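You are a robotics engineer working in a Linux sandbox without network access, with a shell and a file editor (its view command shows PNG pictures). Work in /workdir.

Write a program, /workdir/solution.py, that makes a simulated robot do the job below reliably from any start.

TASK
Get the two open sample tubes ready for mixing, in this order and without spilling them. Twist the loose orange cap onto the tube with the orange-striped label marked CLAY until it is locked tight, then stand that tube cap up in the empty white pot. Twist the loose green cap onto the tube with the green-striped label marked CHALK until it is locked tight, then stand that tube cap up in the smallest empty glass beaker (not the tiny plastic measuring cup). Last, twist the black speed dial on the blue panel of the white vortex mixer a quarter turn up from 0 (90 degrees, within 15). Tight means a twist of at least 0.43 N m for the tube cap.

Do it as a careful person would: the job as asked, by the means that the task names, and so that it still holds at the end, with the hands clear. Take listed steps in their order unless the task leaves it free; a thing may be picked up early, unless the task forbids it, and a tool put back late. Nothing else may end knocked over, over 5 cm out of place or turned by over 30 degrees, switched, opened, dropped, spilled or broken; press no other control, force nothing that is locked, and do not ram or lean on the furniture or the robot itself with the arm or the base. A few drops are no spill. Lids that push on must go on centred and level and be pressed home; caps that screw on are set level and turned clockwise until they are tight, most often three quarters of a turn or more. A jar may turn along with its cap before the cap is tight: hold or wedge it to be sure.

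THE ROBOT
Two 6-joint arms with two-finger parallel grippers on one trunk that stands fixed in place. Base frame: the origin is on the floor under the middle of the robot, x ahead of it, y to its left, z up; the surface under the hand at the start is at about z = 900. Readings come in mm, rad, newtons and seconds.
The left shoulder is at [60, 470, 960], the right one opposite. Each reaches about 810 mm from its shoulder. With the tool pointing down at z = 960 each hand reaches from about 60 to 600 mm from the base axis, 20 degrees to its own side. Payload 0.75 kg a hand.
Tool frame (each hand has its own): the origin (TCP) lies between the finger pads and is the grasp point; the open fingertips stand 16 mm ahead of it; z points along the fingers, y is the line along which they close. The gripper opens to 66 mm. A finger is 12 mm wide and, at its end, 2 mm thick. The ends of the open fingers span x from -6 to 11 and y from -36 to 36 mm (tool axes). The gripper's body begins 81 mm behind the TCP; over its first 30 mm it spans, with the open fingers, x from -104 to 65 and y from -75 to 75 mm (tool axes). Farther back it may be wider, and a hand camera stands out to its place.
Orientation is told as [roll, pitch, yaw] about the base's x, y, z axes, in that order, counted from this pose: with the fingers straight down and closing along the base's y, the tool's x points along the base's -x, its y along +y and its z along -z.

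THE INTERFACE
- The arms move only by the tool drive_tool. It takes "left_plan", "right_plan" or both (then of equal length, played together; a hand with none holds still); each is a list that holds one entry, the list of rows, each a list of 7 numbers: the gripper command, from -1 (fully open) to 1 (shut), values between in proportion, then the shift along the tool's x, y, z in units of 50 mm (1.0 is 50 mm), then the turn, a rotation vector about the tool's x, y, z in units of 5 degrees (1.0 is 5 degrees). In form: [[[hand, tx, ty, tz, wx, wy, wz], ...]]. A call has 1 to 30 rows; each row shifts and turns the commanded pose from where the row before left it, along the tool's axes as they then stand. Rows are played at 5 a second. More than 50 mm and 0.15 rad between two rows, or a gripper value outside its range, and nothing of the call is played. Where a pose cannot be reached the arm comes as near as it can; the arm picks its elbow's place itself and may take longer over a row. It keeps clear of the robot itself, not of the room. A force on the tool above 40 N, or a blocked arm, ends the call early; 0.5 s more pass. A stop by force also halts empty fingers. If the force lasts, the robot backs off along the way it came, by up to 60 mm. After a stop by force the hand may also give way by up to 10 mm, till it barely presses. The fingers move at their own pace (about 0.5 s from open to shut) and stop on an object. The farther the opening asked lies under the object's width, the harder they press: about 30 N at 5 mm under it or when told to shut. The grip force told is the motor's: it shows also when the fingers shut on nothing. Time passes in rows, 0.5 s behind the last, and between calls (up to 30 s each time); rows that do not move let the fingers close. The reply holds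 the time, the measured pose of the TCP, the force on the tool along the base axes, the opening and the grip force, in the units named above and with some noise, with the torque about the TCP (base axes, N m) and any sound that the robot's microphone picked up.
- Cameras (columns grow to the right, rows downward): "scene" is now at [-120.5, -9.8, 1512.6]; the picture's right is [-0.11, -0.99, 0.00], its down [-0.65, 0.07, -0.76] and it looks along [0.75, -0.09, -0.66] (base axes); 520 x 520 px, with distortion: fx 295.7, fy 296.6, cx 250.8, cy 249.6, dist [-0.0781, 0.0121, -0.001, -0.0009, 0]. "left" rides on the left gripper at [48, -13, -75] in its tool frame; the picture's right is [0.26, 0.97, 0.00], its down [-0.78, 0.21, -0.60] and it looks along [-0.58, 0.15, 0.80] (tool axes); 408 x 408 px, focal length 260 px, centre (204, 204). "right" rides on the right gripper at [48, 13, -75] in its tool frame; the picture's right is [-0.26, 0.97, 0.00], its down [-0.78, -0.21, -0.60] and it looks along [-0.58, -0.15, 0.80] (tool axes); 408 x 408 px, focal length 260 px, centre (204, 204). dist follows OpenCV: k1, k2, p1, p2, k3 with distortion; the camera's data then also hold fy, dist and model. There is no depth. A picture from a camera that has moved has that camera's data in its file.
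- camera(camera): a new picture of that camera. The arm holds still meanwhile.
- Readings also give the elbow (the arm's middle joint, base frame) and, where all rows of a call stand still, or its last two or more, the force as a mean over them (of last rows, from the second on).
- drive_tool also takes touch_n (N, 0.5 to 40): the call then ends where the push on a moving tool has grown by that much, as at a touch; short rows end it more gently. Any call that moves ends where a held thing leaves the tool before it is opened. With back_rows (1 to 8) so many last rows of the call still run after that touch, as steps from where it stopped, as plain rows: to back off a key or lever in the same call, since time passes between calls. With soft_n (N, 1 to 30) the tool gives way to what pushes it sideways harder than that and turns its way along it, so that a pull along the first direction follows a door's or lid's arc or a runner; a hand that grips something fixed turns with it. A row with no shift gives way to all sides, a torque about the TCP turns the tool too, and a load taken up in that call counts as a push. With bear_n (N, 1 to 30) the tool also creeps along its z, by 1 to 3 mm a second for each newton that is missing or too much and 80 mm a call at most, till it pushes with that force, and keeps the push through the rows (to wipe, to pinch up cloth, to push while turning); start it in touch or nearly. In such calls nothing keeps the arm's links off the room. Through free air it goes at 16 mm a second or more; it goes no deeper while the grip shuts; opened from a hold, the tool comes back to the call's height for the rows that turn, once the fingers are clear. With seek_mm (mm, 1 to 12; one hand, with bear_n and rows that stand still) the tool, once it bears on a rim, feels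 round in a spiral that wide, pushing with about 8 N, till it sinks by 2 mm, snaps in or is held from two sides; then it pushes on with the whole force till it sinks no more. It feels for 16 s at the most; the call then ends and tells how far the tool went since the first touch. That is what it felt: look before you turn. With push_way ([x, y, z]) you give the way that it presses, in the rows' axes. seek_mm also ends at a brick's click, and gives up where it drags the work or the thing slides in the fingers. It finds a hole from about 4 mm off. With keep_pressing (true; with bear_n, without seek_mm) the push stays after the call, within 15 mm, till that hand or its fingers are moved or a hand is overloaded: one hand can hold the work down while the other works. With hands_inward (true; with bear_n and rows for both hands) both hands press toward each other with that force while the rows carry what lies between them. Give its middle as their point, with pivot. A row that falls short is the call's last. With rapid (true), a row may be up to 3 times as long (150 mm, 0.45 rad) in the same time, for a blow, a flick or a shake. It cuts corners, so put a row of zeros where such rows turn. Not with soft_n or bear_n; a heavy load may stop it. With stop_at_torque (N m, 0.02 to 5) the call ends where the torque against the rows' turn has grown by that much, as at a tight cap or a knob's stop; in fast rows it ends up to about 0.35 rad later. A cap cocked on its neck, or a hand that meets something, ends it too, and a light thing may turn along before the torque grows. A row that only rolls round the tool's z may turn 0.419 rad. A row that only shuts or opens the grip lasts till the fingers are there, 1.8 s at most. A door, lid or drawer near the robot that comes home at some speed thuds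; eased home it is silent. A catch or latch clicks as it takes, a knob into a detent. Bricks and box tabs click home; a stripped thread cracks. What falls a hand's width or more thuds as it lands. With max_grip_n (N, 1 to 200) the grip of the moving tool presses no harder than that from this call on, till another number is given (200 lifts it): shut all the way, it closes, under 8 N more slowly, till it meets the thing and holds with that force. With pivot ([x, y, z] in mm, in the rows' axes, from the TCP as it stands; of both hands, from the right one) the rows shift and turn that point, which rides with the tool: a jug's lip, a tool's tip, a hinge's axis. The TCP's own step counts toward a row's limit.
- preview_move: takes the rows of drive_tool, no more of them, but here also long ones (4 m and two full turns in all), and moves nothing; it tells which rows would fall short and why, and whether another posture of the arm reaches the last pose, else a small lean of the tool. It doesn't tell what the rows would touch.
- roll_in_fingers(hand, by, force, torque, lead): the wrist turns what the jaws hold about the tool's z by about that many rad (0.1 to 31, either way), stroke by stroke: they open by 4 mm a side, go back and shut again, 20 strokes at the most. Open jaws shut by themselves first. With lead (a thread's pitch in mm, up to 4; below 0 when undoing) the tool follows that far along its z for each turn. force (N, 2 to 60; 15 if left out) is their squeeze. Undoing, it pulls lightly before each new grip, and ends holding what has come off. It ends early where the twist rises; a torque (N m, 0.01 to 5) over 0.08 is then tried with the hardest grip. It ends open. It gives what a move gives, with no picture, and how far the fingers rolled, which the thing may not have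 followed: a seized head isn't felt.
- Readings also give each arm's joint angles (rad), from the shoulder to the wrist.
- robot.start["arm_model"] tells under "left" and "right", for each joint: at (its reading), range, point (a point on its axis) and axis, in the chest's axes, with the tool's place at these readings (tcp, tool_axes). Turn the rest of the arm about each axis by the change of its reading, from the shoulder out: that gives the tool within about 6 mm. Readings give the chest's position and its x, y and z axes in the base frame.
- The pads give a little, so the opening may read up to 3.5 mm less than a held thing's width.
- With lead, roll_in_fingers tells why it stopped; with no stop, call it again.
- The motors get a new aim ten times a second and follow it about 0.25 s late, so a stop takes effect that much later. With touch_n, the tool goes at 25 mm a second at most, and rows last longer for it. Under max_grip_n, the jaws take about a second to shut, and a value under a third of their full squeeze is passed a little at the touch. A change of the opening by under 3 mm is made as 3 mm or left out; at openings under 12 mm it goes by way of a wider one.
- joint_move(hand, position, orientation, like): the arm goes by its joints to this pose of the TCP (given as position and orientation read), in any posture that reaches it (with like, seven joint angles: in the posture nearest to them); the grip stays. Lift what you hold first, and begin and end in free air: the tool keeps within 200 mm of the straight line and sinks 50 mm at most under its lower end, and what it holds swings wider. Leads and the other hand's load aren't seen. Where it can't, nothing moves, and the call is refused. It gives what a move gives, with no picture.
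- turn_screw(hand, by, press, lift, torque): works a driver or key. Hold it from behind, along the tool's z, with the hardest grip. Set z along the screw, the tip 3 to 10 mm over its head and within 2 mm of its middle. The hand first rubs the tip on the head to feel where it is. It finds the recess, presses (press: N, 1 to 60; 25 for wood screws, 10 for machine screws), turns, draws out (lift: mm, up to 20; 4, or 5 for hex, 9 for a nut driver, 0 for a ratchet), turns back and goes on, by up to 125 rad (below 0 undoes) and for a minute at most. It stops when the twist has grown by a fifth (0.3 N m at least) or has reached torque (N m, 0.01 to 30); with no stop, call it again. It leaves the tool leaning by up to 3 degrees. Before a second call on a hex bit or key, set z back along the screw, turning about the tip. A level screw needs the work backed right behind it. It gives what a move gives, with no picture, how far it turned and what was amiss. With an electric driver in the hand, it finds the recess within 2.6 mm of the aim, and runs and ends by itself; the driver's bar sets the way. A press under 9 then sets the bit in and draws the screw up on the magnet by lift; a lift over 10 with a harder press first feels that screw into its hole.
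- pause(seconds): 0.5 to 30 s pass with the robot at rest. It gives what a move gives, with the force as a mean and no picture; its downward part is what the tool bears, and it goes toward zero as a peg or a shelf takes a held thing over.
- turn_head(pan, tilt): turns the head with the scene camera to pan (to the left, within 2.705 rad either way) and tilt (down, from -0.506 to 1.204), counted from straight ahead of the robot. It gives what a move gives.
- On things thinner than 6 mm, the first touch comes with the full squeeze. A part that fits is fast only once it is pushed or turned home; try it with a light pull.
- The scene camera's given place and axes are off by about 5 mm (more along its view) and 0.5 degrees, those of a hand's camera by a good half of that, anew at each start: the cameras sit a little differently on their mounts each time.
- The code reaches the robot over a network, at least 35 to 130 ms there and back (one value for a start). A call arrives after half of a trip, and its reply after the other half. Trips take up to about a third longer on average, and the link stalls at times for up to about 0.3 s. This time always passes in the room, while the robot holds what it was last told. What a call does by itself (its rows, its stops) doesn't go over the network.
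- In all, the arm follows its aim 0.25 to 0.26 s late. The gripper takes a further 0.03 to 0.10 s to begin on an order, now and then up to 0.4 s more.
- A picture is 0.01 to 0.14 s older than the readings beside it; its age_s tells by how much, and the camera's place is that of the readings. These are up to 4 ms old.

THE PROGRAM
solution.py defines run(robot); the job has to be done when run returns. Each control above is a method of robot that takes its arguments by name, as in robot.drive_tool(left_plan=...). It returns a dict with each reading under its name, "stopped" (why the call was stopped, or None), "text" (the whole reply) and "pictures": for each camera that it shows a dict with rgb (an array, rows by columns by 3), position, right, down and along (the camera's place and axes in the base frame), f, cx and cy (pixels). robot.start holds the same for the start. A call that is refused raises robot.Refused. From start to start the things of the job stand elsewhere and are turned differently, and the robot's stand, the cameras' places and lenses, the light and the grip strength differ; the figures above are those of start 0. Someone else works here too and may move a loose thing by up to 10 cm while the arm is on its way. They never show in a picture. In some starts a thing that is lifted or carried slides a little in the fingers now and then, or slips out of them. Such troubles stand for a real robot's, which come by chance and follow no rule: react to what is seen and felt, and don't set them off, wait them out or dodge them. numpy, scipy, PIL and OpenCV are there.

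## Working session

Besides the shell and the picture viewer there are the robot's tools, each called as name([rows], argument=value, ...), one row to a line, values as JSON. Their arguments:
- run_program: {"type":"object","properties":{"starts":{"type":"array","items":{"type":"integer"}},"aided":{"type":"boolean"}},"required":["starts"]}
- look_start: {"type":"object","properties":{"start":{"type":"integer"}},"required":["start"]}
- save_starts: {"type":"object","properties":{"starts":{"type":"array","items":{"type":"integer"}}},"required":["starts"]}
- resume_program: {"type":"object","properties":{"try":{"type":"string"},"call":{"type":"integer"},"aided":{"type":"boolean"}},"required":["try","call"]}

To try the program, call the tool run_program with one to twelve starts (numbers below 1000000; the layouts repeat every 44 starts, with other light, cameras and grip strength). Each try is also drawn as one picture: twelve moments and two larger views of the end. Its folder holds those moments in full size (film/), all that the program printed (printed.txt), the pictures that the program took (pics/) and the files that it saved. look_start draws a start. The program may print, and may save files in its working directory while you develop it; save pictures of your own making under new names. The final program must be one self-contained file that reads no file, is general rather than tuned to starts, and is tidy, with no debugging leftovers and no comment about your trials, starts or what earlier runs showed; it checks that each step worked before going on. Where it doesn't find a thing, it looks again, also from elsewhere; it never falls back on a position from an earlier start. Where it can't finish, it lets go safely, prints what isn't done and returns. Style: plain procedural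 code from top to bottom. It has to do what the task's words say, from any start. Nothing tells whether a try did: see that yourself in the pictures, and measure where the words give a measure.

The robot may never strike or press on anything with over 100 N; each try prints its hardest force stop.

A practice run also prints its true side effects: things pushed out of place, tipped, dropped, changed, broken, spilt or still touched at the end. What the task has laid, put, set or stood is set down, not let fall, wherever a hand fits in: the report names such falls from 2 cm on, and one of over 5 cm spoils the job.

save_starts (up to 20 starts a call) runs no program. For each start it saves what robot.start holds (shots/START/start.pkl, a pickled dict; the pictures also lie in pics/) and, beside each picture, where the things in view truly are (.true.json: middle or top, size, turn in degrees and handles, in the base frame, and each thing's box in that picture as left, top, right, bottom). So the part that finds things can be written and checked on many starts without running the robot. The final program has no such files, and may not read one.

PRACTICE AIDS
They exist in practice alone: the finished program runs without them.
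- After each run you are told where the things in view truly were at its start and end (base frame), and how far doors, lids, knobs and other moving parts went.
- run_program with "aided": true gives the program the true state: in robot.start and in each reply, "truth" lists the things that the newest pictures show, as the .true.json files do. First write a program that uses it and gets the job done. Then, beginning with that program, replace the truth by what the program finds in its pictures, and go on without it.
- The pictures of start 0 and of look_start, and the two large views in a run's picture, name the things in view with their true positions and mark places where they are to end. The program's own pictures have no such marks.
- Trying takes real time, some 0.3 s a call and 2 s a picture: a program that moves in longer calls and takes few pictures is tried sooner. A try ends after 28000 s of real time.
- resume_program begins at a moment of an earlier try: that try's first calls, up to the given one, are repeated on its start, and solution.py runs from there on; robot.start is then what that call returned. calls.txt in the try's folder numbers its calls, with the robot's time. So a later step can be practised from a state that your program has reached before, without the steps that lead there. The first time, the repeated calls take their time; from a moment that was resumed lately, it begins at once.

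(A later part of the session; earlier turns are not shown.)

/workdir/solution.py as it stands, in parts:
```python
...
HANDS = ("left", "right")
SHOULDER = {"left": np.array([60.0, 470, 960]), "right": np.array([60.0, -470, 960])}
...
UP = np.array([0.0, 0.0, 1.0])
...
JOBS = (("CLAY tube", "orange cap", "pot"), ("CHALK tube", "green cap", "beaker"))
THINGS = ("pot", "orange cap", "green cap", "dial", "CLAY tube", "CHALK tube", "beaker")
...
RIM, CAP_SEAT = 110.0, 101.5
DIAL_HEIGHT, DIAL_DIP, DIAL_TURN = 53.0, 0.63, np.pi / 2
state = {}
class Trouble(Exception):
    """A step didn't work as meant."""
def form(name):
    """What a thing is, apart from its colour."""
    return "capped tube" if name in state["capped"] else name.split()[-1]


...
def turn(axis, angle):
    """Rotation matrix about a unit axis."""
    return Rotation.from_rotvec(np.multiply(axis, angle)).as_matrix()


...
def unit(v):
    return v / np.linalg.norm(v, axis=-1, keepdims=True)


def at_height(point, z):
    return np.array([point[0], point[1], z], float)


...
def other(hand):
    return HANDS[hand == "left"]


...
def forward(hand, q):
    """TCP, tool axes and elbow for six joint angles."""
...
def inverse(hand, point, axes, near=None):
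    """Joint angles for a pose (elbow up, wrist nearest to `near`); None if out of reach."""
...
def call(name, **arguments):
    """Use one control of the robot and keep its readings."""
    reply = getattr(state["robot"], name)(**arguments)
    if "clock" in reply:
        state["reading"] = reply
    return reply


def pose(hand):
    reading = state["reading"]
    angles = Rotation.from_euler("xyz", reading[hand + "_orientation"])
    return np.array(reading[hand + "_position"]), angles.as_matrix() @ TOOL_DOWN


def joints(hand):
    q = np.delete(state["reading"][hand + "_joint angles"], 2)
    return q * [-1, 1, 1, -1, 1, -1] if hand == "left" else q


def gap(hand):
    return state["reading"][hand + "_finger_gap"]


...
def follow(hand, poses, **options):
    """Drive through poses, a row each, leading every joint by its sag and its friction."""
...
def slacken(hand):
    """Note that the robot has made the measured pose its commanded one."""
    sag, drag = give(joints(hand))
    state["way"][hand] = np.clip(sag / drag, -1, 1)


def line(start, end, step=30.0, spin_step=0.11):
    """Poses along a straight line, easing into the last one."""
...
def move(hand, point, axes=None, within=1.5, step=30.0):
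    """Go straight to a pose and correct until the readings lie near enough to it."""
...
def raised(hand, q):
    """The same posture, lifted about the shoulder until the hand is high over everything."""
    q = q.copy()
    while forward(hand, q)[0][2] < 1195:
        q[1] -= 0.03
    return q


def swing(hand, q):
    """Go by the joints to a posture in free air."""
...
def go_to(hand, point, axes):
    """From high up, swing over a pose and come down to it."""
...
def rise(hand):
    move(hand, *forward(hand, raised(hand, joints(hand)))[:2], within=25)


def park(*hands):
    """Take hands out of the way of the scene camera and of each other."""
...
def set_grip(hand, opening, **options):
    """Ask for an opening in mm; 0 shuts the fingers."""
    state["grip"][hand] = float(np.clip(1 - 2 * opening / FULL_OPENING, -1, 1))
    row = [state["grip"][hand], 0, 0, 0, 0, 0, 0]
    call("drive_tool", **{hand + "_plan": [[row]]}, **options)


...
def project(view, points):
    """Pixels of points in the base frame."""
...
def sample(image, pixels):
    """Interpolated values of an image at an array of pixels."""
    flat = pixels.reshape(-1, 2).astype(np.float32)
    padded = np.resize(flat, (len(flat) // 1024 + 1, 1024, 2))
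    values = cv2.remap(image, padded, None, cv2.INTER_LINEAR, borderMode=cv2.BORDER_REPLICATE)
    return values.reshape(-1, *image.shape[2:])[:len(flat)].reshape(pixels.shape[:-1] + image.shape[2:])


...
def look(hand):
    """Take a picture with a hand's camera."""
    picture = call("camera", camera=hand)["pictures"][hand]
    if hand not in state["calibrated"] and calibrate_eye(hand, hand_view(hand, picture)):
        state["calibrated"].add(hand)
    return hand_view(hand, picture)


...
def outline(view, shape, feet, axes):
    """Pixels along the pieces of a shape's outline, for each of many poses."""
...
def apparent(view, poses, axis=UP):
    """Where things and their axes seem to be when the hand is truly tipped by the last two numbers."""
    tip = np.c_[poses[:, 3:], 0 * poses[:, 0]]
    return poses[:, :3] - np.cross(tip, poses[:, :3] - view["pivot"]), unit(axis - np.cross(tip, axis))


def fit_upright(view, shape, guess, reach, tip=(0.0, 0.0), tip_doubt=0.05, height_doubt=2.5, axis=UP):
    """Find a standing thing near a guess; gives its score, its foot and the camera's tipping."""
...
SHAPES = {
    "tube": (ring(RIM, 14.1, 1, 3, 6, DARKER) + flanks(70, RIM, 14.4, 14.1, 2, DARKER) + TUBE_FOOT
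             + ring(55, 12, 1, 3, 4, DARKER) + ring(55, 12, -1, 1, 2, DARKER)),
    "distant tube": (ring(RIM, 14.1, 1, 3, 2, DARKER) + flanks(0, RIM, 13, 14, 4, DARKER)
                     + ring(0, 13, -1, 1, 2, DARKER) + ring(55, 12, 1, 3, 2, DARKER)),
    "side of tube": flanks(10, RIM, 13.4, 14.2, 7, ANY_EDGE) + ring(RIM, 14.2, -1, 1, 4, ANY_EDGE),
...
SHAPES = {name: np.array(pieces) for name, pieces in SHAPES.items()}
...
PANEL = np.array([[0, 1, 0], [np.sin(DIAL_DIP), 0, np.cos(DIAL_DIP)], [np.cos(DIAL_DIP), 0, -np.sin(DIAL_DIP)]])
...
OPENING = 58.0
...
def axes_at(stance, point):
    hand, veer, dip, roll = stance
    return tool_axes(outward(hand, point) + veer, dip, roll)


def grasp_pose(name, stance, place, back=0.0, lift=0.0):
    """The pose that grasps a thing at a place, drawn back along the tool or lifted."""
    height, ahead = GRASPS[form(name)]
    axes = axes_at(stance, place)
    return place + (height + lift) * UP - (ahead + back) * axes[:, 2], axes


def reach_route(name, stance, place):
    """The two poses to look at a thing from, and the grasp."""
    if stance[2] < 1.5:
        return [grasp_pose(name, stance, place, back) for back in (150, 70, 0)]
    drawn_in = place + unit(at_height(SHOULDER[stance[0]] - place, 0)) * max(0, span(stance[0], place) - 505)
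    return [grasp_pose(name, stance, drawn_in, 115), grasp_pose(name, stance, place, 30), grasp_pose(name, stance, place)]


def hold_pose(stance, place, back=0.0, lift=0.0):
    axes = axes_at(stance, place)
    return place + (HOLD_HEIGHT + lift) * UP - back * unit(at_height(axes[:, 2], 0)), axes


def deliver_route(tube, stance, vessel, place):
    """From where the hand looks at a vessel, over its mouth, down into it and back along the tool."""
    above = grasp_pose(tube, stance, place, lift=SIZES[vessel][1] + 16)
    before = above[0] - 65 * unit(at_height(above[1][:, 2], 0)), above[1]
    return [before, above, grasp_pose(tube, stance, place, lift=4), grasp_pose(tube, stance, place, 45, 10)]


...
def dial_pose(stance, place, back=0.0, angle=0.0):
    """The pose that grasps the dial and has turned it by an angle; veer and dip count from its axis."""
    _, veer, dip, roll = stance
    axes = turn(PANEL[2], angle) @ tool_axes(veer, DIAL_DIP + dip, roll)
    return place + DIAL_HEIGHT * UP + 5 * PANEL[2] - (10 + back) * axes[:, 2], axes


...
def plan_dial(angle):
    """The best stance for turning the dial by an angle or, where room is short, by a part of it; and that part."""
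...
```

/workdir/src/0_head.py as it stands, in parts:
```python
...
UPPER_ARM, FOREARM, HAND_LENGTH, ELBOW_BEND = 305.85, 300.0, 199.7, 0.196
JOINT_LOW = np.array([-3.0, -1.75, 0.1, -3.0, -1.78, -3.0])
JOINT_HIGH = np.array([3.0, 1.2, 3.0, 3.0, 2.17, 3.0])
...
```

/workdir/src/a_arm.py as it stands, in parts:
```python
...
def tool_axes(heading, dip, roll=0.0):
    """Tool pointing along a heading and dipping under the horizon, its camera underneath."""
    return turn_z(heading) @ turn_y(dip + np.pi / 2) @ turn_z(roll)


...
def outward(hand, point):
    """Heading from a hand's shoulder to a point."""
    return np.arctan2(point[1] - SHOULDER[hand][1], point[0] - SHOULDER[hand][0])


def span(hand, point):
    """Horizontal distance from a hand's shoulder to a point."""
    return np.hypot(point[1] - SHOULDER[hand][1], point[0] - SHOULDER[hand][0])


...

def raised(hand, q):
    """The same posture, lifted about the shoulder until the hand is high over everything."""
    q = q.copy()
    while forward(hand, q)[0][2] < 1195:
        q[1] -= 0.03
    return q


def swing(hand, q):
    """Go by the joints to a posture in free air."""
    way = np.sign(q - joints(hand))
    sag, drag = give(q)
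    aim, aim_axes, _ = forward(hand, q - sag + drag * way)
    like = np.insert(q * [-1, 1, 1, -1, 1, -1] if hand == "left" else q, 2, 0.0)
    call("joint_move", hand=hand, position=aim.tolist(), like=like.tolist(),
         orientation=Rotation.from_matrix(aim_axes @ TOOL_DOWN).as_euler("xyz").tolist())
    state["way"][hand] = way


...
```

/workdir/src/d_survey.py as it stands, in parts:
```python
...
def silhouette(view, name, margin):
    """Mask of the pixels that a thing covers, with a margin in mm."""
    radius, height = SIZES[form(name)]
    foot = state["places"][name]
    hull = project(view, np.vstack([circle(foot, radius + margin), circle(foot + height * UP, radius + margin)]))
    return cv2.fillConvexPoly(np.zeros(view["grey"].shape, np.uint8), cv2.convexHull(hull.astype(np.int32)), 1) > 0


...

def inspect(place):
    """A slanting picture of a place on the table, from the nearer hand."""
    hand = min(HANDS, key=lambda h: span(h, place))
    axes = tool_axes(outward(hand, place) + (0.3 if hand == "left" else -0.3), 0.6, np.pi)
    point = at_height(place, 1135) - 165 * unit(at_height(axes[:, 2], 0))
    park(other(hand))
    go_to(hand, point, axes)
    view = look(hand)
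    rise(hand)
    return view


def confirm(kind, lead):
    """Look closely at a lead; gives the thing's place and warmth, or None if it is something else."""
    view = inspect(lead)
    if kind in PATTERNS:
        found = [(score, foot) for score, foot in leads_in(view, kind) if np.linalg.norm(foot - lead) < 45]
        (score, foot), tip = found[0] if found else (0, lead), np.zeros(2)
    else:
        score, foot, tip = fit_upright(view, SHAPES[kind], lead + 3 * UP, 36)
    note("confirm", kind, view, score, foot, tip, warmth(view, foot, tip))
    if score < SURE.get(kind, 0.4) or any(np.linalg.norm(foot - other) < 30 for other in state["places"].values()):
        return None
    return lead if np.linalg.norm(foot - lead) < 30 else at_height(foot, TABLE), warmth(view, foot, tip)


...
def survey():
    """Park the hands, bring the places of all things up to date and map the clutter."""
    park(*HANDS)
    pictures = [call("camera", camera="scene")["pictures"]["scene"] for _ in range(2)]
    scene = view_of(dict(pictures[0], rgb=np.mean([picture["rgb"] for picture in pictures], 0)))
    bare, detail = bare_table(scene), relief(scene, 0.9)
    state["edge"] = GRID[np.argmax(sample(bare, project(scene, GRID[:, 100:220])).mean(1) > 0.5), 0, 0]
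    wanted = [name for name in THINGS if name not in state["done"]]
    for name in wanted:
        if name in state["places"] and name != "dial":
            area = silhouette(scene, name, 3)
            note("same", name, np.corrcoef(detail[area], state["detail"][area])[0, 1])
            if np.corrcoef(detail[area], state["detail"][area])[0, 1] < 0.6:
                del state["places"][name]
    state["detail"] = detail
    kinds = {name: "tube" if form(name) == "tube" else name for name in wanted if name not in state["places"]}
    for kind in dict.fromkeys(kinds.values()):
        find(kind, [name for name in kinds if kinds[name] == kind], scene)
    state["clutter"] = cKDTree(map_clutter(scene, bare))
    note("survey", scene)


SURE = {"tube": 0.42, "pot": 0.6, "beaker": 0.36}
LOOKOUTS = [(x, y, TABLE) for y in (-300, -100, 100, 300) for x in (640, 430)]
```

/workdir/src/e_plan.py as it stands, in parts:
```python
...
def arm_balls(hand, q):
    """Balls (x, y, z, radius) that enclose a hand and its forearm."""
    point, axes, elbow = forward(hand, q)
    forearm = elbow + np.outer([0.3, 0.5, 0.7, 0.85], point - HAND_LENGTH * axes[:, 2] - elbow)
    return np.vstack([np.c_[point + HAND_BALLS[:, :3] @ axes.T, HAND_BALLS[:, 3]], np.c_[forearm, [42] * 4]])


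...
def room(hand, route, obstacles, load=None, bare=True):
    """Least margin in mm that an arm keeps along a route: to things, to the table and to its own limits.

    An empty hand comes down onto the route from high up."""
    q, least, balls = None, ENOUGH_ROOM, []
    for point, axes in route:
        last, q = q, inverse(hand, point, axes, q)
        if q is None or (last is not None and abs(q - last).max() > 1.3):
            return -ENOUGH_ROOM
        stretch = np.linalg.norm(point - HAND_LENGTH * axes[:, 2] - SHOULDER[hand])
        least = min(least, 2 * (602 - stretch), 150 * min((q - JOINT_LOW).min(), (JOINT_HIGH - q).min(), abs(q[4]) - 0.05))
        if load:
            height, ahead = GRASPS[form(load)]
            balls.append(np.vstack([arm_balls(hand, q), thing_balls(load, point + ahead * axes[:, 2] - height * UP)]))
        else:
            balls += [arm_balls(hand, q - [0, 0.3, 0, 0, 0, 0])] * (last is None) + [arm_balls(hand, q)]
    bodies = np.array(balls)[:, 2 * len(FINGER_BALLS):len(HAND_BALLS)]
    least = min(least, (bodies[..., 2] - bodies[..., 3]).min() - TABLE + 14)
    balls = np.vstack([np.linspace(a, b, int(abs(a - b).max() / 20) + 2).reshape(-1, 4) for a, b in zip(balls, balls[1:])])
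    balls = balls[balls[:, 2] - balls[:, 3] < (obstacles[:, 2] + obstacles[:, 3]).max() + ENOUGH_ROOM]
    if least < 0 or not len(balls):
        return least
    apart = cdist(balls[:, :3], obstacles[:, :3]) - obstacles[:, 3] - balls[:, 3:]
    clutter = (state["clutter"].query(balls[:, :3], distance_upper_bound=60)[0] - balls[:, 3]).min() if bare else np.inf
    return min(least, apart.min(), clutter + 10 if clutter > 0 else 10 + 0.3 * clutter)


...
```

```bash
cd /workdir; cat > src/f_steps.py <<'E'
# ---------------------------------------------------------------- taking and putting
# Each hand's readings are off in their own way, so a hand acts only on what it has measured itself.

LEVEL = np.zeros(2)
WIDTHS = {"cap": (31, 37.5), "tube": (16, 29.5), "capped tube": (31, 37.5), "dial": (21, 29)}


def levelled(target, tip):
    """The pose to ask of a hand that is truly tipped against its readings."""
    return target[0], turn(np.r_[tip, 0], -1) @ target[1]


def measure(hand, name, guess, reach, tip, shape=None):
    """Where a hand's camera finds a thing's foot, and how the hand is truly tipped."""
    view, shape = look(hand), shape or form(name)
    score, foot, tip = fit_upright(view, SHAPES[shape], guess, reach, tip)
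    note("measure", shape, view, score, foot, tip, guess)
    if score < SURE[shape]:
        del state["places"][name]
        raise Trouble(f"the {name} isn't where it was")
    return foot, tip


def holds(hand, name):
    return WIDTHS[form(name)][0] < gap(hand) < WIDTHS[form(name)][1]


def grip(hand, name):
    set_grip(hand, 0)
    note("grip", name, hand, gap(hand))
    if not holds(hand, name):
        raise Trouble(f"the {hand} hand didn't get hold of the {name}")


def release(hand, back=55):
    """Open a hand and draw it back along its fingers."""
    set_grip(hand, OPENING)
    point, axes = pose(hand)
    move(hand, point - back * axes[:, 2] + 8 * UP, within=6)


def close_in(name, stance, tip=LEVEL):
    """Bring an open hand round a thing, measuring it on the way; gives its foot and the hand's tipping."""
    hand, foot = stance[0], state["places"][name] + (-1.5 if form(name) == "cap" else 3) * UP
    go_to(hand, *levelled(reach_route(name, stance, foot)[0], tip))
    for stage, reach in ((1, 30), (2, 10)):
        foot, tip = measure(hand, name, foot, reach, tip)
        move(hand, *levelled(reach_route(name, stance, foot)[stage], tip), within=4 if stage == 1 else 1.5)
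    return foot, tip


def carry(hand, name, route, trail):
    """Move a held thing through poses, which are added to its trail."""
    for target in route:
        trail.append(pose(hand))
        move(hand, *target, within=2.5, step=20)
        if not holds(hand, name):
            raise Trouble(f"the {name} slipped out of the fingers")


def set_down(hand, target):
    """Lower a held thing until what it stands on bears it; gives how far short of the target it stays."""
    follow(hand, line(pose(hand), (target[0] - 5 * UP, target[1]), 8))
    note("down", pose(hand)[0] - target[0])
    return pose(hand)[0][2] - target[0][2]


def give_up(hand, name, trail):
    """Take a held thing back the way it came and let go; forget where a lost thing was."""
    if trail and holds(hand, name):
        for target in trail[:0:-1]:
            move(hand, *target, within=3, step=20)
        set_down(hand, trail[0])
    else:
        state["places"].pop(name, None)
    release(hand)


def shift(name, stance, spot):
    """Carry a thing low over the table to a spot."""
    hand, trail = stance[0], []
    foot, tip = close_in(name, stance)
    goal = foot + spot - state["places"][name]
    try:
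        grip(hand, name)
        carry(hand, name, [levelled(grasp_pose(name, stance, end, lift=14), tip) for end in (foot, goal)], trail)
        set_down(hand, levelled(grasp_pose(name, stance, goal), tip))
    except Trouble:
        give_up(hand, name, trail)
        raise
    release(hand)
    rise(hand)
    settle(name, spot)


def settle(name, place):
    """Note where the robot itself has put a thing."""
    state["places"][name] = place
    state["looks"].pop(name, None)


def prepare(plan, *names):
    """Survey and plan a step, first carrying things to where the plan wants them."""
    for _ in range(4):
        survey()
        errand, *stances = plan(*names)
        note("stances", errand, stances)
        if not errand:
            return stances
        shift(*errand)
    raise Trouble(f"found no good place for the {names[0]}")


# ---------------------------------------------------------------- capping

CAP_AHEAD = 18.5        # from the TCP to the lower edge of a held cap
FIRST_ROLL, LAST_ROLL = -2.75, 2.85
TIGHT = 0.56            # N m as read, which includes about 0.09 of the wrist's friction


def roll_by(hand, angle, pace, **options):
    """Turn a hand clockwise about its fingers' axis; gives why it was stopped."""
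    count = min(int(abs(angle) / pace) + 1, 30)
    row = [state["grip"][hand], 0, 0, 0, 0, 0, np.degrees(angle / count) / 5]
    stopped = call("drive_tool", **{hand + "_plan": [[row] * count]}, **options)["stopped"]
    if options:
        slacken(hand)
    return stopped


def twist(hand):
    """The torque with which a hand that points down turns clockwise."""
    return state["reading"][hand + "_ft_torque"][2]


def sight_from_above(hand, tube):
    """Measure a tube with the hand that will cap it, in nearly the posture for that."""
    place = state["places"][tube]
    axes = axes_at((hand, 0, np.pi / 2, 0), place)
    go_to(hand, at_height(place, 1080) + 90 * axes[:, 0], axes)
    return measure(hand, tube, place + 3 * UP, 30, LEVEL)


def over_tube(hand, foot, tip, height, roll):
    return levelled((foot + (height + CAP_AHEAD) * UP, axes_at((hand, 0, np.pi / 2, roll), foot)), tip)


def stand_by(hand, foot, tip):
    """Wait high up beside a tube, wound back for twisting."""
    rise(hand)
    point, axes = over_tube(hand, foot, tip, 200, FIRST_ROLL)
    q = inverse(hand, point + 150 * unit(at_height(SHOULDER[hand] - foot, 0)), axes)
    swing(hand, q)


def hold_tube(tube, stance):
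    """Bring an open hand round a tube from the side; gives its foot and the hand's tipping."""
    hand, foot, tip = stance[0], state["places"][tube] + 3 * UP, LEVEL
    go_to(hand, *hold_pose(stance, foot, 65, 12))
    for back, reach in ((25, 30), (0, 8)):
        foot, tip = measure(hand, tube, foot, reach, tip, "side of tube")
        move(hand, *levelled(hold_pose(stance, foot, back), tip), within=3 if back else 1)
    return foot, tip


def seen_at(view, shape, guess, reach, doubt):
    """Score, place and axis of a thing as they seem to a camera."""
    score, foot, tip = fit_upright(view, SHAPES[shape], guess, reach, height_doubt=doubt)
    note("measure", shape, view, score, foot, tip, guess)
    return score, *(value[0] for value in apparent(view, np.r_[foot, tip][None]))


def seat_cap(cap, capper, holder, foot):
    """Steer a held cap onto a held tube by the holding hand's camera."""
    _, foot, axis = seen_at(look(holder), "rim", foot, 4, 2.5)
    rim = foot + RIM * axis
    offset, reach = 9 * UP, 12
    for _ in range(4):
        for height in (6, 3, 2, -12):
            score, place, _ = seen_at(look(holder), "cap from below", rim + offset, reach, 0.5 * reach)
            offset, reach = place - rim, 4
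            note("offset", offset, pose(capper)[0], gap(capper))
            if not holds(capper, cap) or score < 0.3:
                raise Trouble(f"lost sight of the {cap}")
            start, axes = pose(capper)
            follow(capper, line((start, axes), (start - offset + height * UP, axes), 4))
            offset = offset + pose(capper)[0] - start
        note("sunk", offset, pose(capper)[0])
        if offset[2] < -3.5:
            return
        start, axes = pose(capper)
        move(capper, start + (9 - offset[2]) * UP, axes)
        offset = offset + pose(capper)[0] - start
    raise Trouble(f"the {cap} won't go over the tube's mouth")


def wind_back(hand, name):
    """Take a new grip on a cap, wound back for more twisting."""
    set_grip(hand, 46)
    roll_by(hand, FIRST_ROLL + 1 - joints(hand)[5], 0.4)
    grip(hand, name)


def run_down(cap, capper):
    """Spin a seated cap down its thread until it resists."""
    for _ in range(3):
        stopped = roll_by(capper, LAST_ROLL - joints(capper)[5], 0.17, bear_n=4, stop_at_torque=0.14)
        note("run", stopped, joints(capper)[5], twist(capper), pose(capper)[0], gap(capper))
        if stopped:
            return
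        wind_back(capper, cap)
    raise Trouble(f"the {cap} turns without catching its thread")


def tighten(tube, cap, capper, holder):
    """Hold the tube deep in the fingers and twist its cap in small steps until it is tight."""
    set_grip(holder, 40)
    point, axes = pose(holder)
    move(holder, point + 14 * unit(at_height(axes[:, 2], 0)), axes, within=2)
    set_grip(holder, 0)
    note("deep", gap(holder))
    for step in range(24):
        if joints(capper)[5] > LAST_ROLL:
            wind_back(capper, cap)
        roll_by(capper, np.clip((TIGHT - twist(capper)) / 1.5, 0.04, 0.15), 0.04, bear_n=10 + step // 2)
        note("tight", joints(capper)[5], twist(capper), gap(capper), gap(holder), pose(capper)[0])
        if twist(capper) >= TIGHT:
            return
    raise Trouble(f"the {cap} doesn't get tight")


def screw_on(tube, cap):
    """Twist a cap onto a tube with one hand while the other holds the tube."""
    hold, fetch = prepare(plan_capping, tube, cap)
    holder, capper, trail = hold[0], other(hold[0]), []
    foot, tip = sight_from_above(capper, tube)
    if fetch:
        rise(capper)
        close_in(cap, fetch, tip)
    try:
        if fetch:
            grip(capper, cap)
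            carry(capper, cap, [(pose(capper)[0] + 125 * UP, pose(capper)[1])], trail)
            home = joints(capper)
        stand_by(capper, foot, tip)
        held_foot, _ = hold_tube(tube, hold)
        try:
            set_grip(holder, 0)
            note("grip", tube, gap(holder))
            move(capper, *over_tube(capper, foot, tip, 150, FIRST_ROLL), within=5)
            if fetch:
                move(capper, *over_tube(capper, foot, tip, RIM + 9, FIRST_ROLL), within=2)
                seat_cap(cap, capper, holder, held_foot)
                trail = None
            else:
                move(capper, *over_tube(capper, foot, tip, CAP_SEAT, FIRST_ROLL))
                grip(capper, cap)
            run_down(cap, capper)
            state["capped"].add(tube)
            state["done"].add(cap)
            state["places"].pop(cap, None)
            settle(tube, state["places"][tube])
            tighten(tube, cap, capper, holder)
        finally:
            if not trail:
                set_grip(capper, OPENING)
            move(capper, pose(capper)[0] + 50 * UP, within=8)
            stand_by(capper, foot, tip)
            release(holder, 75)
            rise(holder)
            park(holder)
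    except Trouble:
        if trail:
            if holds(capper, cap):
                swing(capper, raised(capper, home))
                trail.append(forward(capper, home)[:2])
            give_up(capper, cap, trail)
        raise


# ---------------------------------------------------------------- standing a tube in a vessel

def stand_in(tube, vessel):
    """Carry a capped tube to a vessel and stand it on the vessel's floor."""
    take, lift, put = prepare(plan_delivery, tube, vessel)
    hand, target, trail = put[0], state["places"][vessel] + 3 * UP, []
    go_to(hand, *deliver_route(tube, put, vessel, target)[0])
    target, put_tip = measure(hand, vessel, target, 30, LEVEL)
    move(hand, *levelled(deliver_route(tube, put, vessel, target)[1], put_tip), within=3)
    target, put_tip = measure(hand, vessel, target, 10, put_tip)
    rise(hand)
    foot, tip = close_in(tube, take)
    above, down = (levelled(pose, put_tip) for pose in deliver_route(tube, put, vessel, target)[1:3])
    try:
        grip(hand, tube)
        carry(hand, tube, [levelled(grasp_pose(tube, take, foot, lift=lift), tip),
                           levelled(grasp_pose(tube, put, target, lift=lift), put_tip), above], trail)
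        note("picture", look(hand))
        trail.append(above)
        if set_down(hand, (above[0] - 24 * UP, above[1])) > 2:
            raise Trouble(f"the {tube} doesn't go into the {vessel}")
        carry(hand, tube, [(down[0] + 12 * UP, down[1])], trail)
        set_down(hand, down)
    except Trouble:
        give_up(hand, tube, trail)
        raise
    release(hand, 45)
    note("picture", look(hand))
    rise(hand)
    settle(tube, state["places"][vessel] + 5 * UP)
    state["done"] |= {tube, vessel}


# ---------------------------------------------------------------- the dial

def read_dial(hand, place, reach):
    """The dial's place as a hand measures it, and how far its pointer has turned clockwise from the top."""
    view = look(hand)
    score, face, tip = fit_upright(view, SHAPES["dial"], place + DIAL_HEIGHT * UP, reach, tip_doubt=0.03, axis=-PANEL[2])
    note("measure", "dial", view, score, face, tip, place + DIAL_HEIGHT * UP)
    if score < SURE["dial"]:
        del state["places"]["dial"]
        raise Trouble("the dial isn't where it was")
    face = apparent(view, np.r_[face, tip][None])[0][0]
    angles = np.radians(np.arange(-90, 270))
    rays = np.c_[-np.sin(angles), np.cos(angles)] @ PANEL[:2]
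    light = sample(np.exp(view["grey"]), project(view, face + np.arange(5, 11.1, 0.5)[:, None, None] * rays)).mean(0)
    angle = angles[np.convolve(np.tile(light, 3), np.hanning(21), "same")[360:720].argmax()]
    note("pointer", np.degrees(angle))
    return face - DIAL_HEIGHT * UP, angle


def set_dial():
    """Twist the dial until its pointer shows a quarter turn."""
    survey()
    angle = 0.0
    for _ in range(6):
        stance, stroke = plan_dial(DIAL_TURN - angle)
        note("stances", stance, stroke)
        hand, place = stance[0], state["places"]["dial"]
        park(other(hand))
        go_to(hand, *dial_pose(stance, place, 120))
        place, _ = read_dial(hand, place, 30)
        move(hand, *dial_pose(stance, place, 45), within=3)
        place, angle = read_dial(hand, place, 10)
        stroke = np.clip(DIAL_TURN - angle, min(stroke, 0) - 0.1, max(stroke, 0) + 0.1)
        move(hand, *dial_pose(stance, place))
        try:
            grip(hand, "dial")
            follow(hand, [dial_pose(stance, place, 0, share * stroke) for share in np.linspace(0, 1, 20)[1:]])
        finally:
            release(hand, 45)
        _, angle = read_dial(hand, place, 10)
        rise(hand)
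        if abs(angle - DIAL_TURN) < 0.12:
            return
    raise Trouble("the dial doesn't come to a quarter turn")
E
cat > src/z_run.py <<'E'
# ---------------------------------------------------------------- the job

def attempt(step, *arguments):
    """Run a step; gives whether it worked."""
    try:
        step(*arguments)
        return True
    except (Trouble, state["robot"].Refused) as trouble:
        print(f"{step.__name__}: {trouble}")
        return False


def stand_clear(hand):
    if hand not in state["parked"]:
        set_grip(hand, OPENING)
        attempt(rise, hand)
        park(hand)


def run(robot):
    state.update(robot=robot, reading=robot.start, places={}, looks={},
                 capped=set(), done=set(), parked=set(), calibrated=set(),
                 grip=dict.fromkeys(HANDS, -1.0), way={hand: np.zeros(6) for hand in HANDS},
                 eye={hand: np.zeros(3) for hand in HANDS})
    call("turn_head", pan=0, tilt=0.75)
    for hand in HANDS:
        set_grip(hand, OPENING)
    steps = []
    for tube, cap, vessel in JOBS:
        steps += [(f"the {cap} isn't tight on the {tube}", screw_on, tube, cap),
                  (f"the {tube} doesn't stand in the {vessel}", stand_in, tube, vessel)]
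    steps.append(("the dial isn't set", set_dial))
    failures = 0
    while steps and failures < 5:
        if attempt(*steps[0][1:]):
            steps, failures = steps[1:], 0
        else:
            failures += 1
        for hand in HANDS:
            attempt(stand_clear, hand)
    print("Not done: " + "; ".join(step[0] for step in steps) if steps else "Done.")
E
python3 - <<'E'
s=open('/workdir/src/d_survey.py').read()
old=s[s.index('    wanted = [name for name in THINGS'):s.index('    kinds = {name:')]
new='''    wanted = [name for name in THINGS if name not in state["done"]]
    for name in wanted:
        if name in state["places"] and name in state["looks"]:
            note("same", name, np.corrcoef(detail[silhouette(scene, name, 3)], state["looks"][name])[0, 1])
            if np.corrcoef(detail[silhouette(scene, name, 3)], state["looks"][name])[0, 1] < 0.6:
                del state["places"][name]
'''
s=s.replace(old,new)
s=s.replace('''    state["clutter"] = cKDTree(''','''    state["looks"] = {name: detail[silhouette(scene, name, 3)] for name in wanted if name != "dial"}
    state["clutter"] = cKDTree(''')
s=s.replace('SURE = {"tube": 0.42, "pot": 0.6, "beaker": 0.36}','SURE = {"tube": 0.4, "side of tube": 0.25, "capped tube": 0.45, "cap": 0.6, "pot": 0.55, "beaker": 0.36, "dial": 0.5}')
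s=s.replace('score < SURE.get(kind, 0.4)','score < SURE.get(kind, 0.4)')
open('/workdir/src/d_survey.py','w').write(s)
E
cat > exp/dev.py <<'E'
import os, traceback
_run, _n = run, [0]
def _fmt(x):
    if isinstance(x, dict): return ''
    if isinstance(x, np.ndarray): return np.array2string(x, precision=3 if abs(x).max() < 0.3 else 1, suppress_small=True, separator=',').replace(' ', '')
    if isinstance(x, (float, np.floating)): return '%.2f' % x
    if isinstance(x, (tuple, list)): return '(' + ' '.join(map(_fmt, x)) + ')'
    return str(x)[:90]
_views = []
def note(kind, *a):
    tag = ''
    views = [x for x in a if isinstance(x, dict)]
    if views:
        v = views[0]; _n[0] += 1; tag = '#%d' % _n[0]
        im = np.clip(np.exp(v['colours']) - 12, 0, 255).astype(np.uint8)[..., ::-1].copy()
        _views.append((_n[0], kind, [x for x in a if not isinstance(x, dict)], dict({k: x for k, x in v.items() if k not in ('colours', 'grey', 'open')}, rgb=im[..., ::-1].copy(), open=v['open'].astype(np.uint8)), {k: x for k, x in state['reading'].items() if k not in ('pictures', 'text')}))
        if kind in ('measure', 'confirm') and a[0] in SHAPES:
            f, ax = apparent(v, np.r_[a[3], a[4]][None], -PANEL[2] if a[0] == 'dial' else UP)
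            for p in outline(v, SHAPES[a[0]], f, ax).reshape(-1, 2)[::2]:
                if 0 <= p[0] < 407 and 0 <= p[1] < 407: im[int(round(p[1])), int(round(p[0]))] = (0, 0, 255)
        if kind == 'survey':
            for nm, p in state['places'].items(): cv2.drawMarker(im, tuple(int(x) for x in project(v, p)), (0, 0, 255), 0, 6)
            a = [nm[:5] + _fmt(np.round(p[:2])) for nm, p in state['places'].items()]
        os.makedirs('dbg', exist_ok=True); cv2.imwrite('dbg/%d.png' % _n[0], im)
    with open('dbg.txt', 'a') as f: f.write('%d/%.0f %s%s %s\n' % (state['robot'].count, state['reading']['clock'], kind, tag, ' '.join(map(_fmt, a))))
class Counter:
    def __init__(s, r): s.r, s.start, s.Refused, s.count, s.log = r, r.start, r.Refused, 0, []
    def __getattr__(s, n):
        def f(**k):
            r = getattr(s.r, n)(**k); s.count += 1
            s.log.append((n, k, {a: b for a, b in r.items() if a != 'pictures'}))
            if n != 'camera':
                x = [l for l in r['text'].split('\n') if l and not l.startswith(('left_', 'right_', 'chest', 'head', 'clock')) and 'joints allow' not in l]
                if x or r['stopped']: note('reply', n, r['stopped'], *x)
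            return r
        return f
def attempt(step, *arguments):
    if step not in (stand_clear, rise):
        note('STEP', step.__name__, arguments)
        pickle.dump({k: v for k, v in state.items() if k not in ('robot', 'reading')}, open('state_%d.pkl' % state['robot'].count, 'wb'))
    try:
        step(*arguments); return True
    except (Trouble, state['robot'].Refused) as trouble:
        note('TROUBLE', step.__name__, str(trouble)); print(step.__name__, str(trouble)[:150]); return False
def run(robot):
    c = Counter(robot)
    try: _run(c)
    except Exception: note('CRASH'); print(traceback.format_exc()[-900:])
    finally: pickle.dump(_views, open('views.pkl', 'wb')); pickle.dump(c.log, open('log.pkl', 'wb'))
E
cat > tools/mk.sh <<'E'
#!/bin/bash
# mk.sh exp/dev.py : dev build (all parts + harness + experiment); mk.sh : plain build (notes still in)
cd /workdir
(for f in src/[0-9a-z]_*.py; do cat $f; [ $f != src/z_run.py ] && echo && echo; done) > solution.py
if [ -n "$1" ]; then (echo; echo "import pickle"; cat "$@") >> solution.py; fi
python3 -m py_compile solution.py && echo built
E
tools/mk.sh exp/dev.py; python3 -m pyflakes solution.py 2>/dev/null | head; df -h /workdir | tail -1; du -sh runs
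```

```text
built
/dev/vda        252G  2.3G   79G   3% /
475M	runs
```

run_program(starts=[42])

```text
start 42: the program ran to its end; ended at 37 s after 34 calls; force stops 0; side effects: none; picture: runs/025_start42/film.png
truly, at the start (base frame, mm): sample tube middle [367.0, -187.0, 955.0], turned -148.0 degrees; rod pot middle [591.0, -64.0, 945.0], turned 154.0 degrees; sample tube middle [405.0, 175.0, 955.0], turned -32.0 degrees; small beaker middle [564.0, 92.0, 936.0], turned 9.0 degrees; vortex speed dial middle [593.0, 208.0, 953.0], turned to 0.0 degrees (shut 0.0, open 180.0); tube cap middle [341.0, -440.0, 993.0], turned -110.0 degrees; sample tube middle [341.0, -440.0, 948.0], turned -110.0 degrees; glass beaker middle [408.0, -387.0, 945.0], turned -115.0 degrees; rubber stopper middle [403.0, -403.0, 922.0], turned -90.0 degrees; steel nut middle [369.0, -540.0, 902.0], turned -75.0 degrees; tube cap middle [350.0, 120.0, 906.0], turned -90.0 degrees; rate key middle [514.0, -457.0, 945.0], slid to -0.0 (shut 0.0, open 2.0); volume key middle [514.0, -481.0, 945.0], slid to -0.0 (shut 0.0, open 2.0); stop key middle [514.0, -505.0, 945.0], slid to -0.0 (shut 0.0, open 2.0); run key middle [514.0, -529.0, 945.0], slid to -0.0 (shut 0.0, open 2.0); syringe tip cap middle [390.0, -622.0, 908.0], turned -90.0 degrees
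truly, at the end (base frame, mm): sample tube middle [367.0, -187.0, 955.0], turned -148.0 degrees; rod pot middle [591.0, -64.0, 945.0], turned 154.0 degrees; sample tube middle [405.0, 175.0, 955.0], turned -32.0 degrees; small beaker middle [564.0, 92.0, 936.0], turned 9.0 degrees; vortex speed dial middle [593.0, 208.0, 953.0], turned to 0.0 degrees (shut 0.0, open 180.0); tube cap middle [341.0, -440.0, 993.0], turned -110.0 degrees; sample tube middle [341.0, -440.0, 948.0], turned -110.0 degrees; glass beaker middle [408.0, -387.0, 945.0], turned -115.0 degrees; rubber stopper middle [403.0, -403.0, 922.0], turned -90.0 degrees; steel nut middle [369.0, -540.0, 902.0], turned -75.0 degrees; rate key middle [514.0, -457.0, 945.0], slid to -0.0 (shut 0.0, open 2.0); volume key middle [514.0, -481.0, 945.0], slid to -0.0 (shut 0.0, open 2.0); stop key middle [514.0, -505.0, 945.0], slid to -0.0 (shut 0.0, open 2.0); run key middle [514.0, -529.0, 945.0], slid to -0.0 (shut 0.0, open 2.0); stir dial middle [559.0, 420.0, 951.0], turned to 0.0 degrees (shut 0.0, open 180.0); syringe tip cap middle [390.0, -622.0, 908.0], turned -90.0 degrees
truly, parts that move: vortex speed dial turns from 0 (shut) to 180 (open) degrees: 0 at the start, 0 to 0 on the way, 0 at the end; rate key slides from 0 (shut) to 2 (open) mm: -0 at the start, -0 to -0 on the way, -0 at the end; volume key slides from 0 (shut) to 2 (open) mm: -0 at the start, -0 to -0 on the way, -0 at the end; stop key slides from 0 (shut) to 2 (open) mm: -0 at the start, -0 to -0 on the way, -0 at the end; run key slides from 0 (shut) to 2 (open) mm: -0 at the start, -0 to -0 on the way, -0 at the end; stir dial turns from 0 (shut) to 180 (open) degrees: 0 at the start, 0 to 0 on the way, 0 at the end; heat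 dial turns from 0 (shut) to 180 (open) degrees: 0 at the start, 0 to 0 on the way, 0 at the end; dial turns from 0 (shut) to 355 (open) degrees: 0 at the start, 0 to 0 on the way, 0 at the end
screw_on it found no way there; nothing moved
screw_on it found no way there; nothing moved
screw_on it found no way there; nothing moved
screw_on it found no way there; nothing moved
screw_on it found no way there; nothing moved
Not done: the orange cap isn't tight on the CLAY tube; the CLAY tube doesn't stand in the pot; the green cap isn't tight on the CHALK tube; the CHALK tube doesn't stand in the beaker; the dial isn't set
```

```bash
cd /workdir/runs/025_start42; head -30 dbg.txt; tail -5 calls.txt | cut -c1-400; python3 - <<'E'
import pickle
L=pickle.load(open('log.pkl','rb'))
for n,k,r in L[:22]:
    if n=='joint_move': print(k)
E
```

```text
3/3 STEP screw_on (CLAY tube orange cap)
7/6 lead pot 0.68 [597.,-67.5,900.]
11/14 confirm#1 pot  0.74 [578.1,-52.9,905.2] [0.036,0.08] 0.00
11/14 lead orange cap 0.86 [353.,-42.5,900.]
11/14 lead green cap 0.93 [349.,117.5,900.]
11/14 lead dial 0.89 [597.,207.5,900.]
11/14 lead tube 0.69 [373.,-190.,900.]
11/14 TROUBLE screw_on it found no way there; nothing moved
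13/21 STEP screw_on (CLAY tube orange cap)
15/21 lead tube 0.70 [373.,-190.,900.]
15/21 TROUBLE screw_on it found no way there; nothing moved
17/25 STEP screw_on (CLAY tube orange cap)
19/25 lead tube 0.70 [369.,-190.,900.]
19/25 TROUBLE screw_on it found no way there; nothing moved
21/29 STEP screw_on (CLAY tube orange cap)
23/29 lead tube 0.70 [369.,-190.,900.]
23/29 TROUBLE screw_on it found no way there; nothing moved
25/33 STEP screw_on (CLAY tube orange cap)
27/33 lead tube 0.69 [369.,-190.,900.]
27/33 TROUBLE screw_on it found no way there; nothing moved
25 33.1 s joint_move
26 33.2 s camera
27 33.3 s camera
28 36.3 s drive_tool
29 37.1 s joint_move
{'hand': 'left', 'position': [276.26564367759494, 402.2889200909213, 1204.937744759806], 'like': [0.3094407494790122, -0.4236126380317539, 0.0, 1.5132847024400449, -0.0016850885869698095, 1.881131313672684, 0.008788803194512591], 'orientation': [0.002492232235869446, -0.1959061260863384, -0.2992433955385059]}
{'hand': 'right', 'position': [276.2005925298246, -400.11903122342983, 1208.5621518097282], 'like': [0.3094407494790122, -0.4236126380317539, 0.0, 1.5132847024400449, -0.0016850885869698095, 1.881131313672684, 0.008788803194512591], 'orientation': [0.003106269739923312, -0.20786263236291003, 0.30065460690779455]}
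{'hand': 'right', 'position': [420.57763326406354, -147.63064252620575, 1212.8965447583887], 'like': [0.9104334979073888, -0.11748663924740058, 0.0, 1.5720897207544362, -0.6868197515859316, 0.7745024865611501, -2.2661428196280218], 'orientation': [-0.1813208618536375, 1.1021331755022619, -2.9469825882815597]}
{'hand': 'right', 'position': [275.24257137684026, -401.61480896441395, 1208.2784286299916], 'like': [0.3094407494790122, -0.4236126380317539, 0.0, 1.5132847024400449, -0.0016850885869698095, 1.881131313672684, 0.008788803194512591], 'orientation': [0.003022803735021673, -0.20086311125720924, 0.29567651307751336]}
{'hand': 'right', 'position': [279.13194633052564, -400.17223182069483, 1200.2176604731205], 'like': [0.3094407494790122, -0.4236126380317539, 0.0, 1.5132847024400449, -0.0016850885869698095, 1.881131313672684, 0.008788803194512591], 'orientation': [-0.0018309940258989799, -0.16935597048240436, 0.2991802048189313]}
{'hand': 'right', 'position': [280.78667986969094, -398.64016147183514, 1204.0700816508127], 'like': [0.3094407494790122, -0.4236126380317539, 0.0, 1.5132847024400449, -0.0016850885869698095, 1.881131313672684, 0.008788803194512591], 'orientation': [0.0028815343349165023, -0.18830168469468278, 0.30069883455854307]}
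```

```bash
cd /workdir; python3 - <<'E'
import numpy as np, solution as S
np.set_printoptions(precision=2,suppress=True)
place=np.array([370,-190,900.]); hand='right'
axes = S.tool_axes(S.outward(hand, place) + (0.3 if hand == "left" else -0.3), 0.6, np.pi)
point = S.at_height(place, 1135) - 165 * S.unit(S.at_height(axes[:, 2], 0))
q=S.inverse(hand,point,axes); print(q, point-axes[:,2]*200, S.forward(hand,q)[2]); q=S.raised(hand,q); p,R,e=S.forward(hand,q); print(q,p,p-R[:,2]*200,e)
E
grep -n "joint_move" -r runs/024_start*/printed.txt | head; cat runs/024_start*/printed.txt | sort | uniq -c | sort -rn | head -20
```

```text
[ 1.49 -0.74  2.22 -0.88  1.21 -1.95] [  70.62 -328.97 1247.93] [  47.95 -626.9  1222.26]
[ 1.49 -1.07  2.22 -0.88  1.21 -1.95] [ 215.08 -327.97 1197.56] [  62.89 -429.61 1278.22] [  42.09 -703.17 1157.11]
      2 right 25.9
      2 right 25.5
      1 right 25.6
      1 right 24.6
      1 right 23.9
      1 right 23.6
      1 right 23.5
      1 right 23.4
      1 right 23.2
      1 right 21.4
      1 pot right the right arm can't reach [ 706. -129. 1125.]
      1 left 25.9
      1 left 25.7
      1 left 25.6
      1 left 25.5
      1 left 25.1
      1 left 24.9
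      1 left 24.3
      1 left 23.8
      1 left 23.6
```

```bash
cd /workdir; python3 - <<'E'
s=open('src/a_arm.py').read()
old=s[s.index('def raised'):s.index('def swing')]
new='''def lifted(hand, q, share=1.0):
    """A posture a good way higher: lifted about the shoulder or, close to that, straight up."""
    point, axes, _ = forward(hand, q)
    near = span(hand, point - HAND_LENGTH * axes[:, 2]) < 270
    straight = inverse(hand, point + 130 * share * UP, axes, q) if near else None
    return q - [0, 0.3 * share, 0, 0, 0, 0] if straight is None else straight


def raised(hand, q):
    """A posture lifted until the hand is high over everything."""
    while forward(hand, q)[0][2] < 1195:
        q = lifted(hand, q, 0.1)
    return q


'''
s=s.replace(old,new); open('src/a_arm.py','w').write(s)
s=open('src/e_plan.py').read()
s=s.replace("[arm_balls(hand, q - [0, 0.3, 0, 0, 0, 0])] * (last is None) + [arm_balls(hand, q)]","[arm_balls(hand, posture) for posture in ([lifted(hand, q), q] if last is None else [q])]")
s=s.replace('''        stretch = np.linalg.norm(point - HAND_LENGTH * axes[:, 2] - SHOULDER[hand])
        least = min(least, 2 * (602 - stretch), 150 * min((q - JOINT_LOW).min(), (JOINT_HIGH - q).min(), abs(q[4]) - 0.05))
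''','''        wrist = point - HAND_LENGTH * axes[:, 2] - SHOULDER[hand]
        least = min(least, 2 * (602 - np.linalg.norm(wrist)), (np.hypot(*wrist[:2]) - 130) / 3,
                    150 * min((q - JOINT_LOW).min(), (JOINT_HIGH - q).min(), abs(q[4]) - 0.05))
''')
open('src/e_plan.py','w').write(s)
s=open('src/d_survey.py').read()
old=s[s.index('def inspect'):s.index('def confirm')]
new='''def inspect(place):
    """A slanting picture of a place on the table, from the nearer hand."""
    hand = min(HANDS, key=lambda h: span(h, place))
    if span(hand, place) > 560:
        axes = tool_axes(outward(hand, place) + (0.3 if hand == "left" else -0.3), 0.6, np.pi)
        point = at_height(place, 1135) - 165 * unit(at_height(axes[:, 2], 0))
    else:
        axes = tool_axes(outward(hand, place), np.pi / 2)
        point = at_height(place, 1135) + np.clip(span(hand, place) - 200, 40, 140) * axes[:, 0]
    park(other(hand))
    go_to(hand, point, axes)
    view = look(hand)
    rise(hand)
    return view


'''
s=s.replace(old,new); open('src/d_survey.py','w').write(s)
E
tools/mk.sh exp/dev.py
```

```text
built
```

run_program(starts=[42])

```text
start 42: the program ran to its end; ended at 67 s after 46 calls; force stops 0; side effects: none; picture: runs/026_start42/film.png
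truly, at the start (base frame, mm): sample tube middle [367.0, -187.0, 955.0], turned -148.0 degrees; rod pot middle [591.0, -64.0, 945.0], turned 154.0 degrees; sample tube middle [405.0, 175.0, 955.0], turned -32.0 degrees; small beaker middle [564.0, 92.0, 936.0], turned 9.0 degrees; vortex speed dial middle [593.0, 208.0, 953.0], turned to 0.0 degrees (shut 0.0, open 180.0); tube cap middle [341.0, -440.0, 993.0], turned -110.0 degrees; sample tube middle [341.0, -440.0, 948.0], turned -110.0 degrees; glass beaker middle [408.0, -387.0, 945.0], turned -115.0 degrees; rubber stopper middle [403.0, -403.0, 922.0], turned -90.0 degrees; steel nut middle [369.0, -540.0, 902.0], turned -75.0 degrees; tube cap middle [350.0, 120.0, 906.0], turned -90.0 degrees; rate key middle [514.0, -457.0, 945.0], slid to -0.0 (shut 0.0, open 2.0); volume key middle [514.0, -481.0, 945.0], slid to -0.0 (shut 0.0, open 2.0); stop key middle [514.0, -505.0, 945.0], slid to -0.0 (shut 0.0, open 2.0); run key middle [514.0, -529.0, 945.0], slid to -0.0 (shut 0.0, open 2.0); syringe tip cap middle [390.0, -622.0, 908.0], turned -90.0 degrees
truly, at the end (base frame, mm): sample tube middle [367.0, -187.0, 955.0], turned -148.0 degrees; rod pot middle [591.0, -64.0, 945.0], turned 154.0 degrees; sample tube middle [405.0, 175.0, 955.0], turned -32.0 degrees; small beaker middle [564.0, 92.0, 936.0], turned 9.0 degrees; vortex speed dial middle [593.0, 208.0, 953.0], turned to 0.0 degrees (shut 0.0, open 180.0); tube cap middle [341.0, -440.0, 993.0], turned -110.0 degrees; sample tube middle [341.0, -440.0, 948.0], turned -110.0 degrees; glass beaker middle [408.0, -387.0, 945.0], turned -115.0 degrees; rubber stopper middle [403.0, -403.0, 922.0], turned -90.0 degrees; tube cap middle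 [256.0, -290.0, 906.0], turned 54.0 degrees; steel nut middle [369.0, -540.0, 902.0], turned -75.0 degrees; rate key middle [514.0, -457.0, 945.0], slid to -0.0 (shut 0.0, open 2.0); volume key middle [514.0, -481.0, 945.0], slid to -0.0 (shut 0.0, open 2.0); stop key middle [514.0, -505.0, 945.0], slid to -0.0 (shut 0.0, open 2.0); run key middle [514.0, -529.0, 945.0], slid to -0.0 (shut 0.0, open 2.0); stir dial middle [559.0, 420.0, 951.0], turned to 0.0 degrees (shut 0.0, open 180.0)
truly, parts that move: vortex speed dial turns from 0 (shut) to 180 (open) degrees: 0 at the start, 0 to 0 on the way, 0 at the end; rate key slides from 0 (shut) to 2 (open) mm: -0 at the start, -0 to -0 on the way, -0 at the end; volume key slides from 0 (shut) to 2 (open) mm: -0 at the start, -0 to -0 on the way, -0 at the end; stop key slides from 0 (shut) to 2 (open) mm: -0 at the start, -0 to -0 on the way, -0 at the end; run key slides from 0 (shut) to 2 (open) mm: -0 at the start, -0 to -0 on the way, -0 at the end; stir dial turns from 0 (shut) to 180 (open) degrees: 0 at the start, 0 to 0 on the way, 0 at the end; heat dial turns from 0 (shut) to 180 (open) degrees: 0 at the start, 0 to 0 on the way, 0 at the end; dial turns from 0 (shut) to 355 (open) degrees: 0 at the start, 0 to 0 on the way, 0 at the end
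screw_on it found no way there; nothing moved
^^^^^^^
  File "solution.py", line 1067, in prepare
    survey()
    ~~~~~~^^
  File "solution.py", line 683, in survey
    note("same", name, np.corrcoef(detail[silhouette(scene, name, 3)], state["looks"][name])[0, 1])
                       ~~~~~~~~~~~^^^^^^^^^^^^^^^^^^^^^^^^^^^^^^^^^^^^^^^^^^^^^^^^^^^^^^^^^^
    c = cov(x, y, rowvar, dtype=dtype)
    X = np.concatenate((X, y), axis=0)
ValueError: all the input array dimensions except for the concatenation axis must match exactly, but along dimension 1, the array at index 0 has size 495 and the array at index 1 has size 494
```

```bash
cd /workdir/runs/026_start42; cat dbg.txt | cut -c1-220; tail -8 calls.txt
```

```text
3/3 STEP screw_on (CLAY tube orange cap)
7/6 lead pot 0.67 [597.,-67.5,900.]
11/14 confirm#1 pot  0.75 [579.8,-56.1,905.7] [0.018,0.067] 0.01
11/14 lead orange cap 0.86 [353.,-42.5,900.]
11/14 lead green cap 0.93 [349.,117.5,900.]
11/14 lead dial 0.89 [597.,207.5,900.]
11/14 lead tube 0.69 [373.,-190.,900.]
15/22 confirm#2 tube  0.53 [371.4,-193.5,903.5] [0.016,0.026] -0.00
15/22 lead tube 0.67 [405.,172.5,900.]
20/28 confirm#3 tube  0.62 [401.2,178.8,905.7] [0.024,-0.028] -0.01
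20/28 lead beaker 0.79 [565.,90.,900.]
24/36 confirm#4 beaker  0.55 [563.,97.4,900.2] [0.014,-0.028] 0.00
24/36 survey#5 pot[597.,-68.] orang[353.,-42.] green[349.,118.] dial[597.,208.] CLAY [373.,-190.] CHALK[405.,172.] beake[565.,90.]
24/36 plan (0.04 None (left 0.00 0.08 0.00) (right 0.00 1.57 0.00))
24/36 stances None ((left 0.00 0.08 0.00) (right 0.00 1.57 0.00))
27/40 measure#6 tube  0.51 [370.5,-190.1,901.4] [0.019,0.031] [373.,-190.,903.]
31/46 measure#7 cap  0.94 [354.4,-35.8,897.9] [0.022,0.036] [353.,-42.5,898.5]
33/48 measure#8 cap  0.89 [352.7,-36.2,897.8] [0.024,0.046] [354.4,-35.8,897.9]
35/52 grip orange cap right 34.20
38/58 TROUBLE screw_on it found no way there; nothing moved
41/62 reply drive_tool None heard: thud
43/67 STEP screw_on (CLAY tube orange cap)
45/67 same pot 1.00
45/67 same orange cap -0.19
45/67 same green cap 1.00
45/67 same CLAY tube 1.00
45/67 CRASH 
38 58.5 s joint_move
39 59.3 s drive_tool
40 61.7 s joint_move
41 62.6 s drive_tool
42 64.0 s drive_tool
43 66.8 s joint_move
44 66.8 s camera
45 66.9 s camera
```

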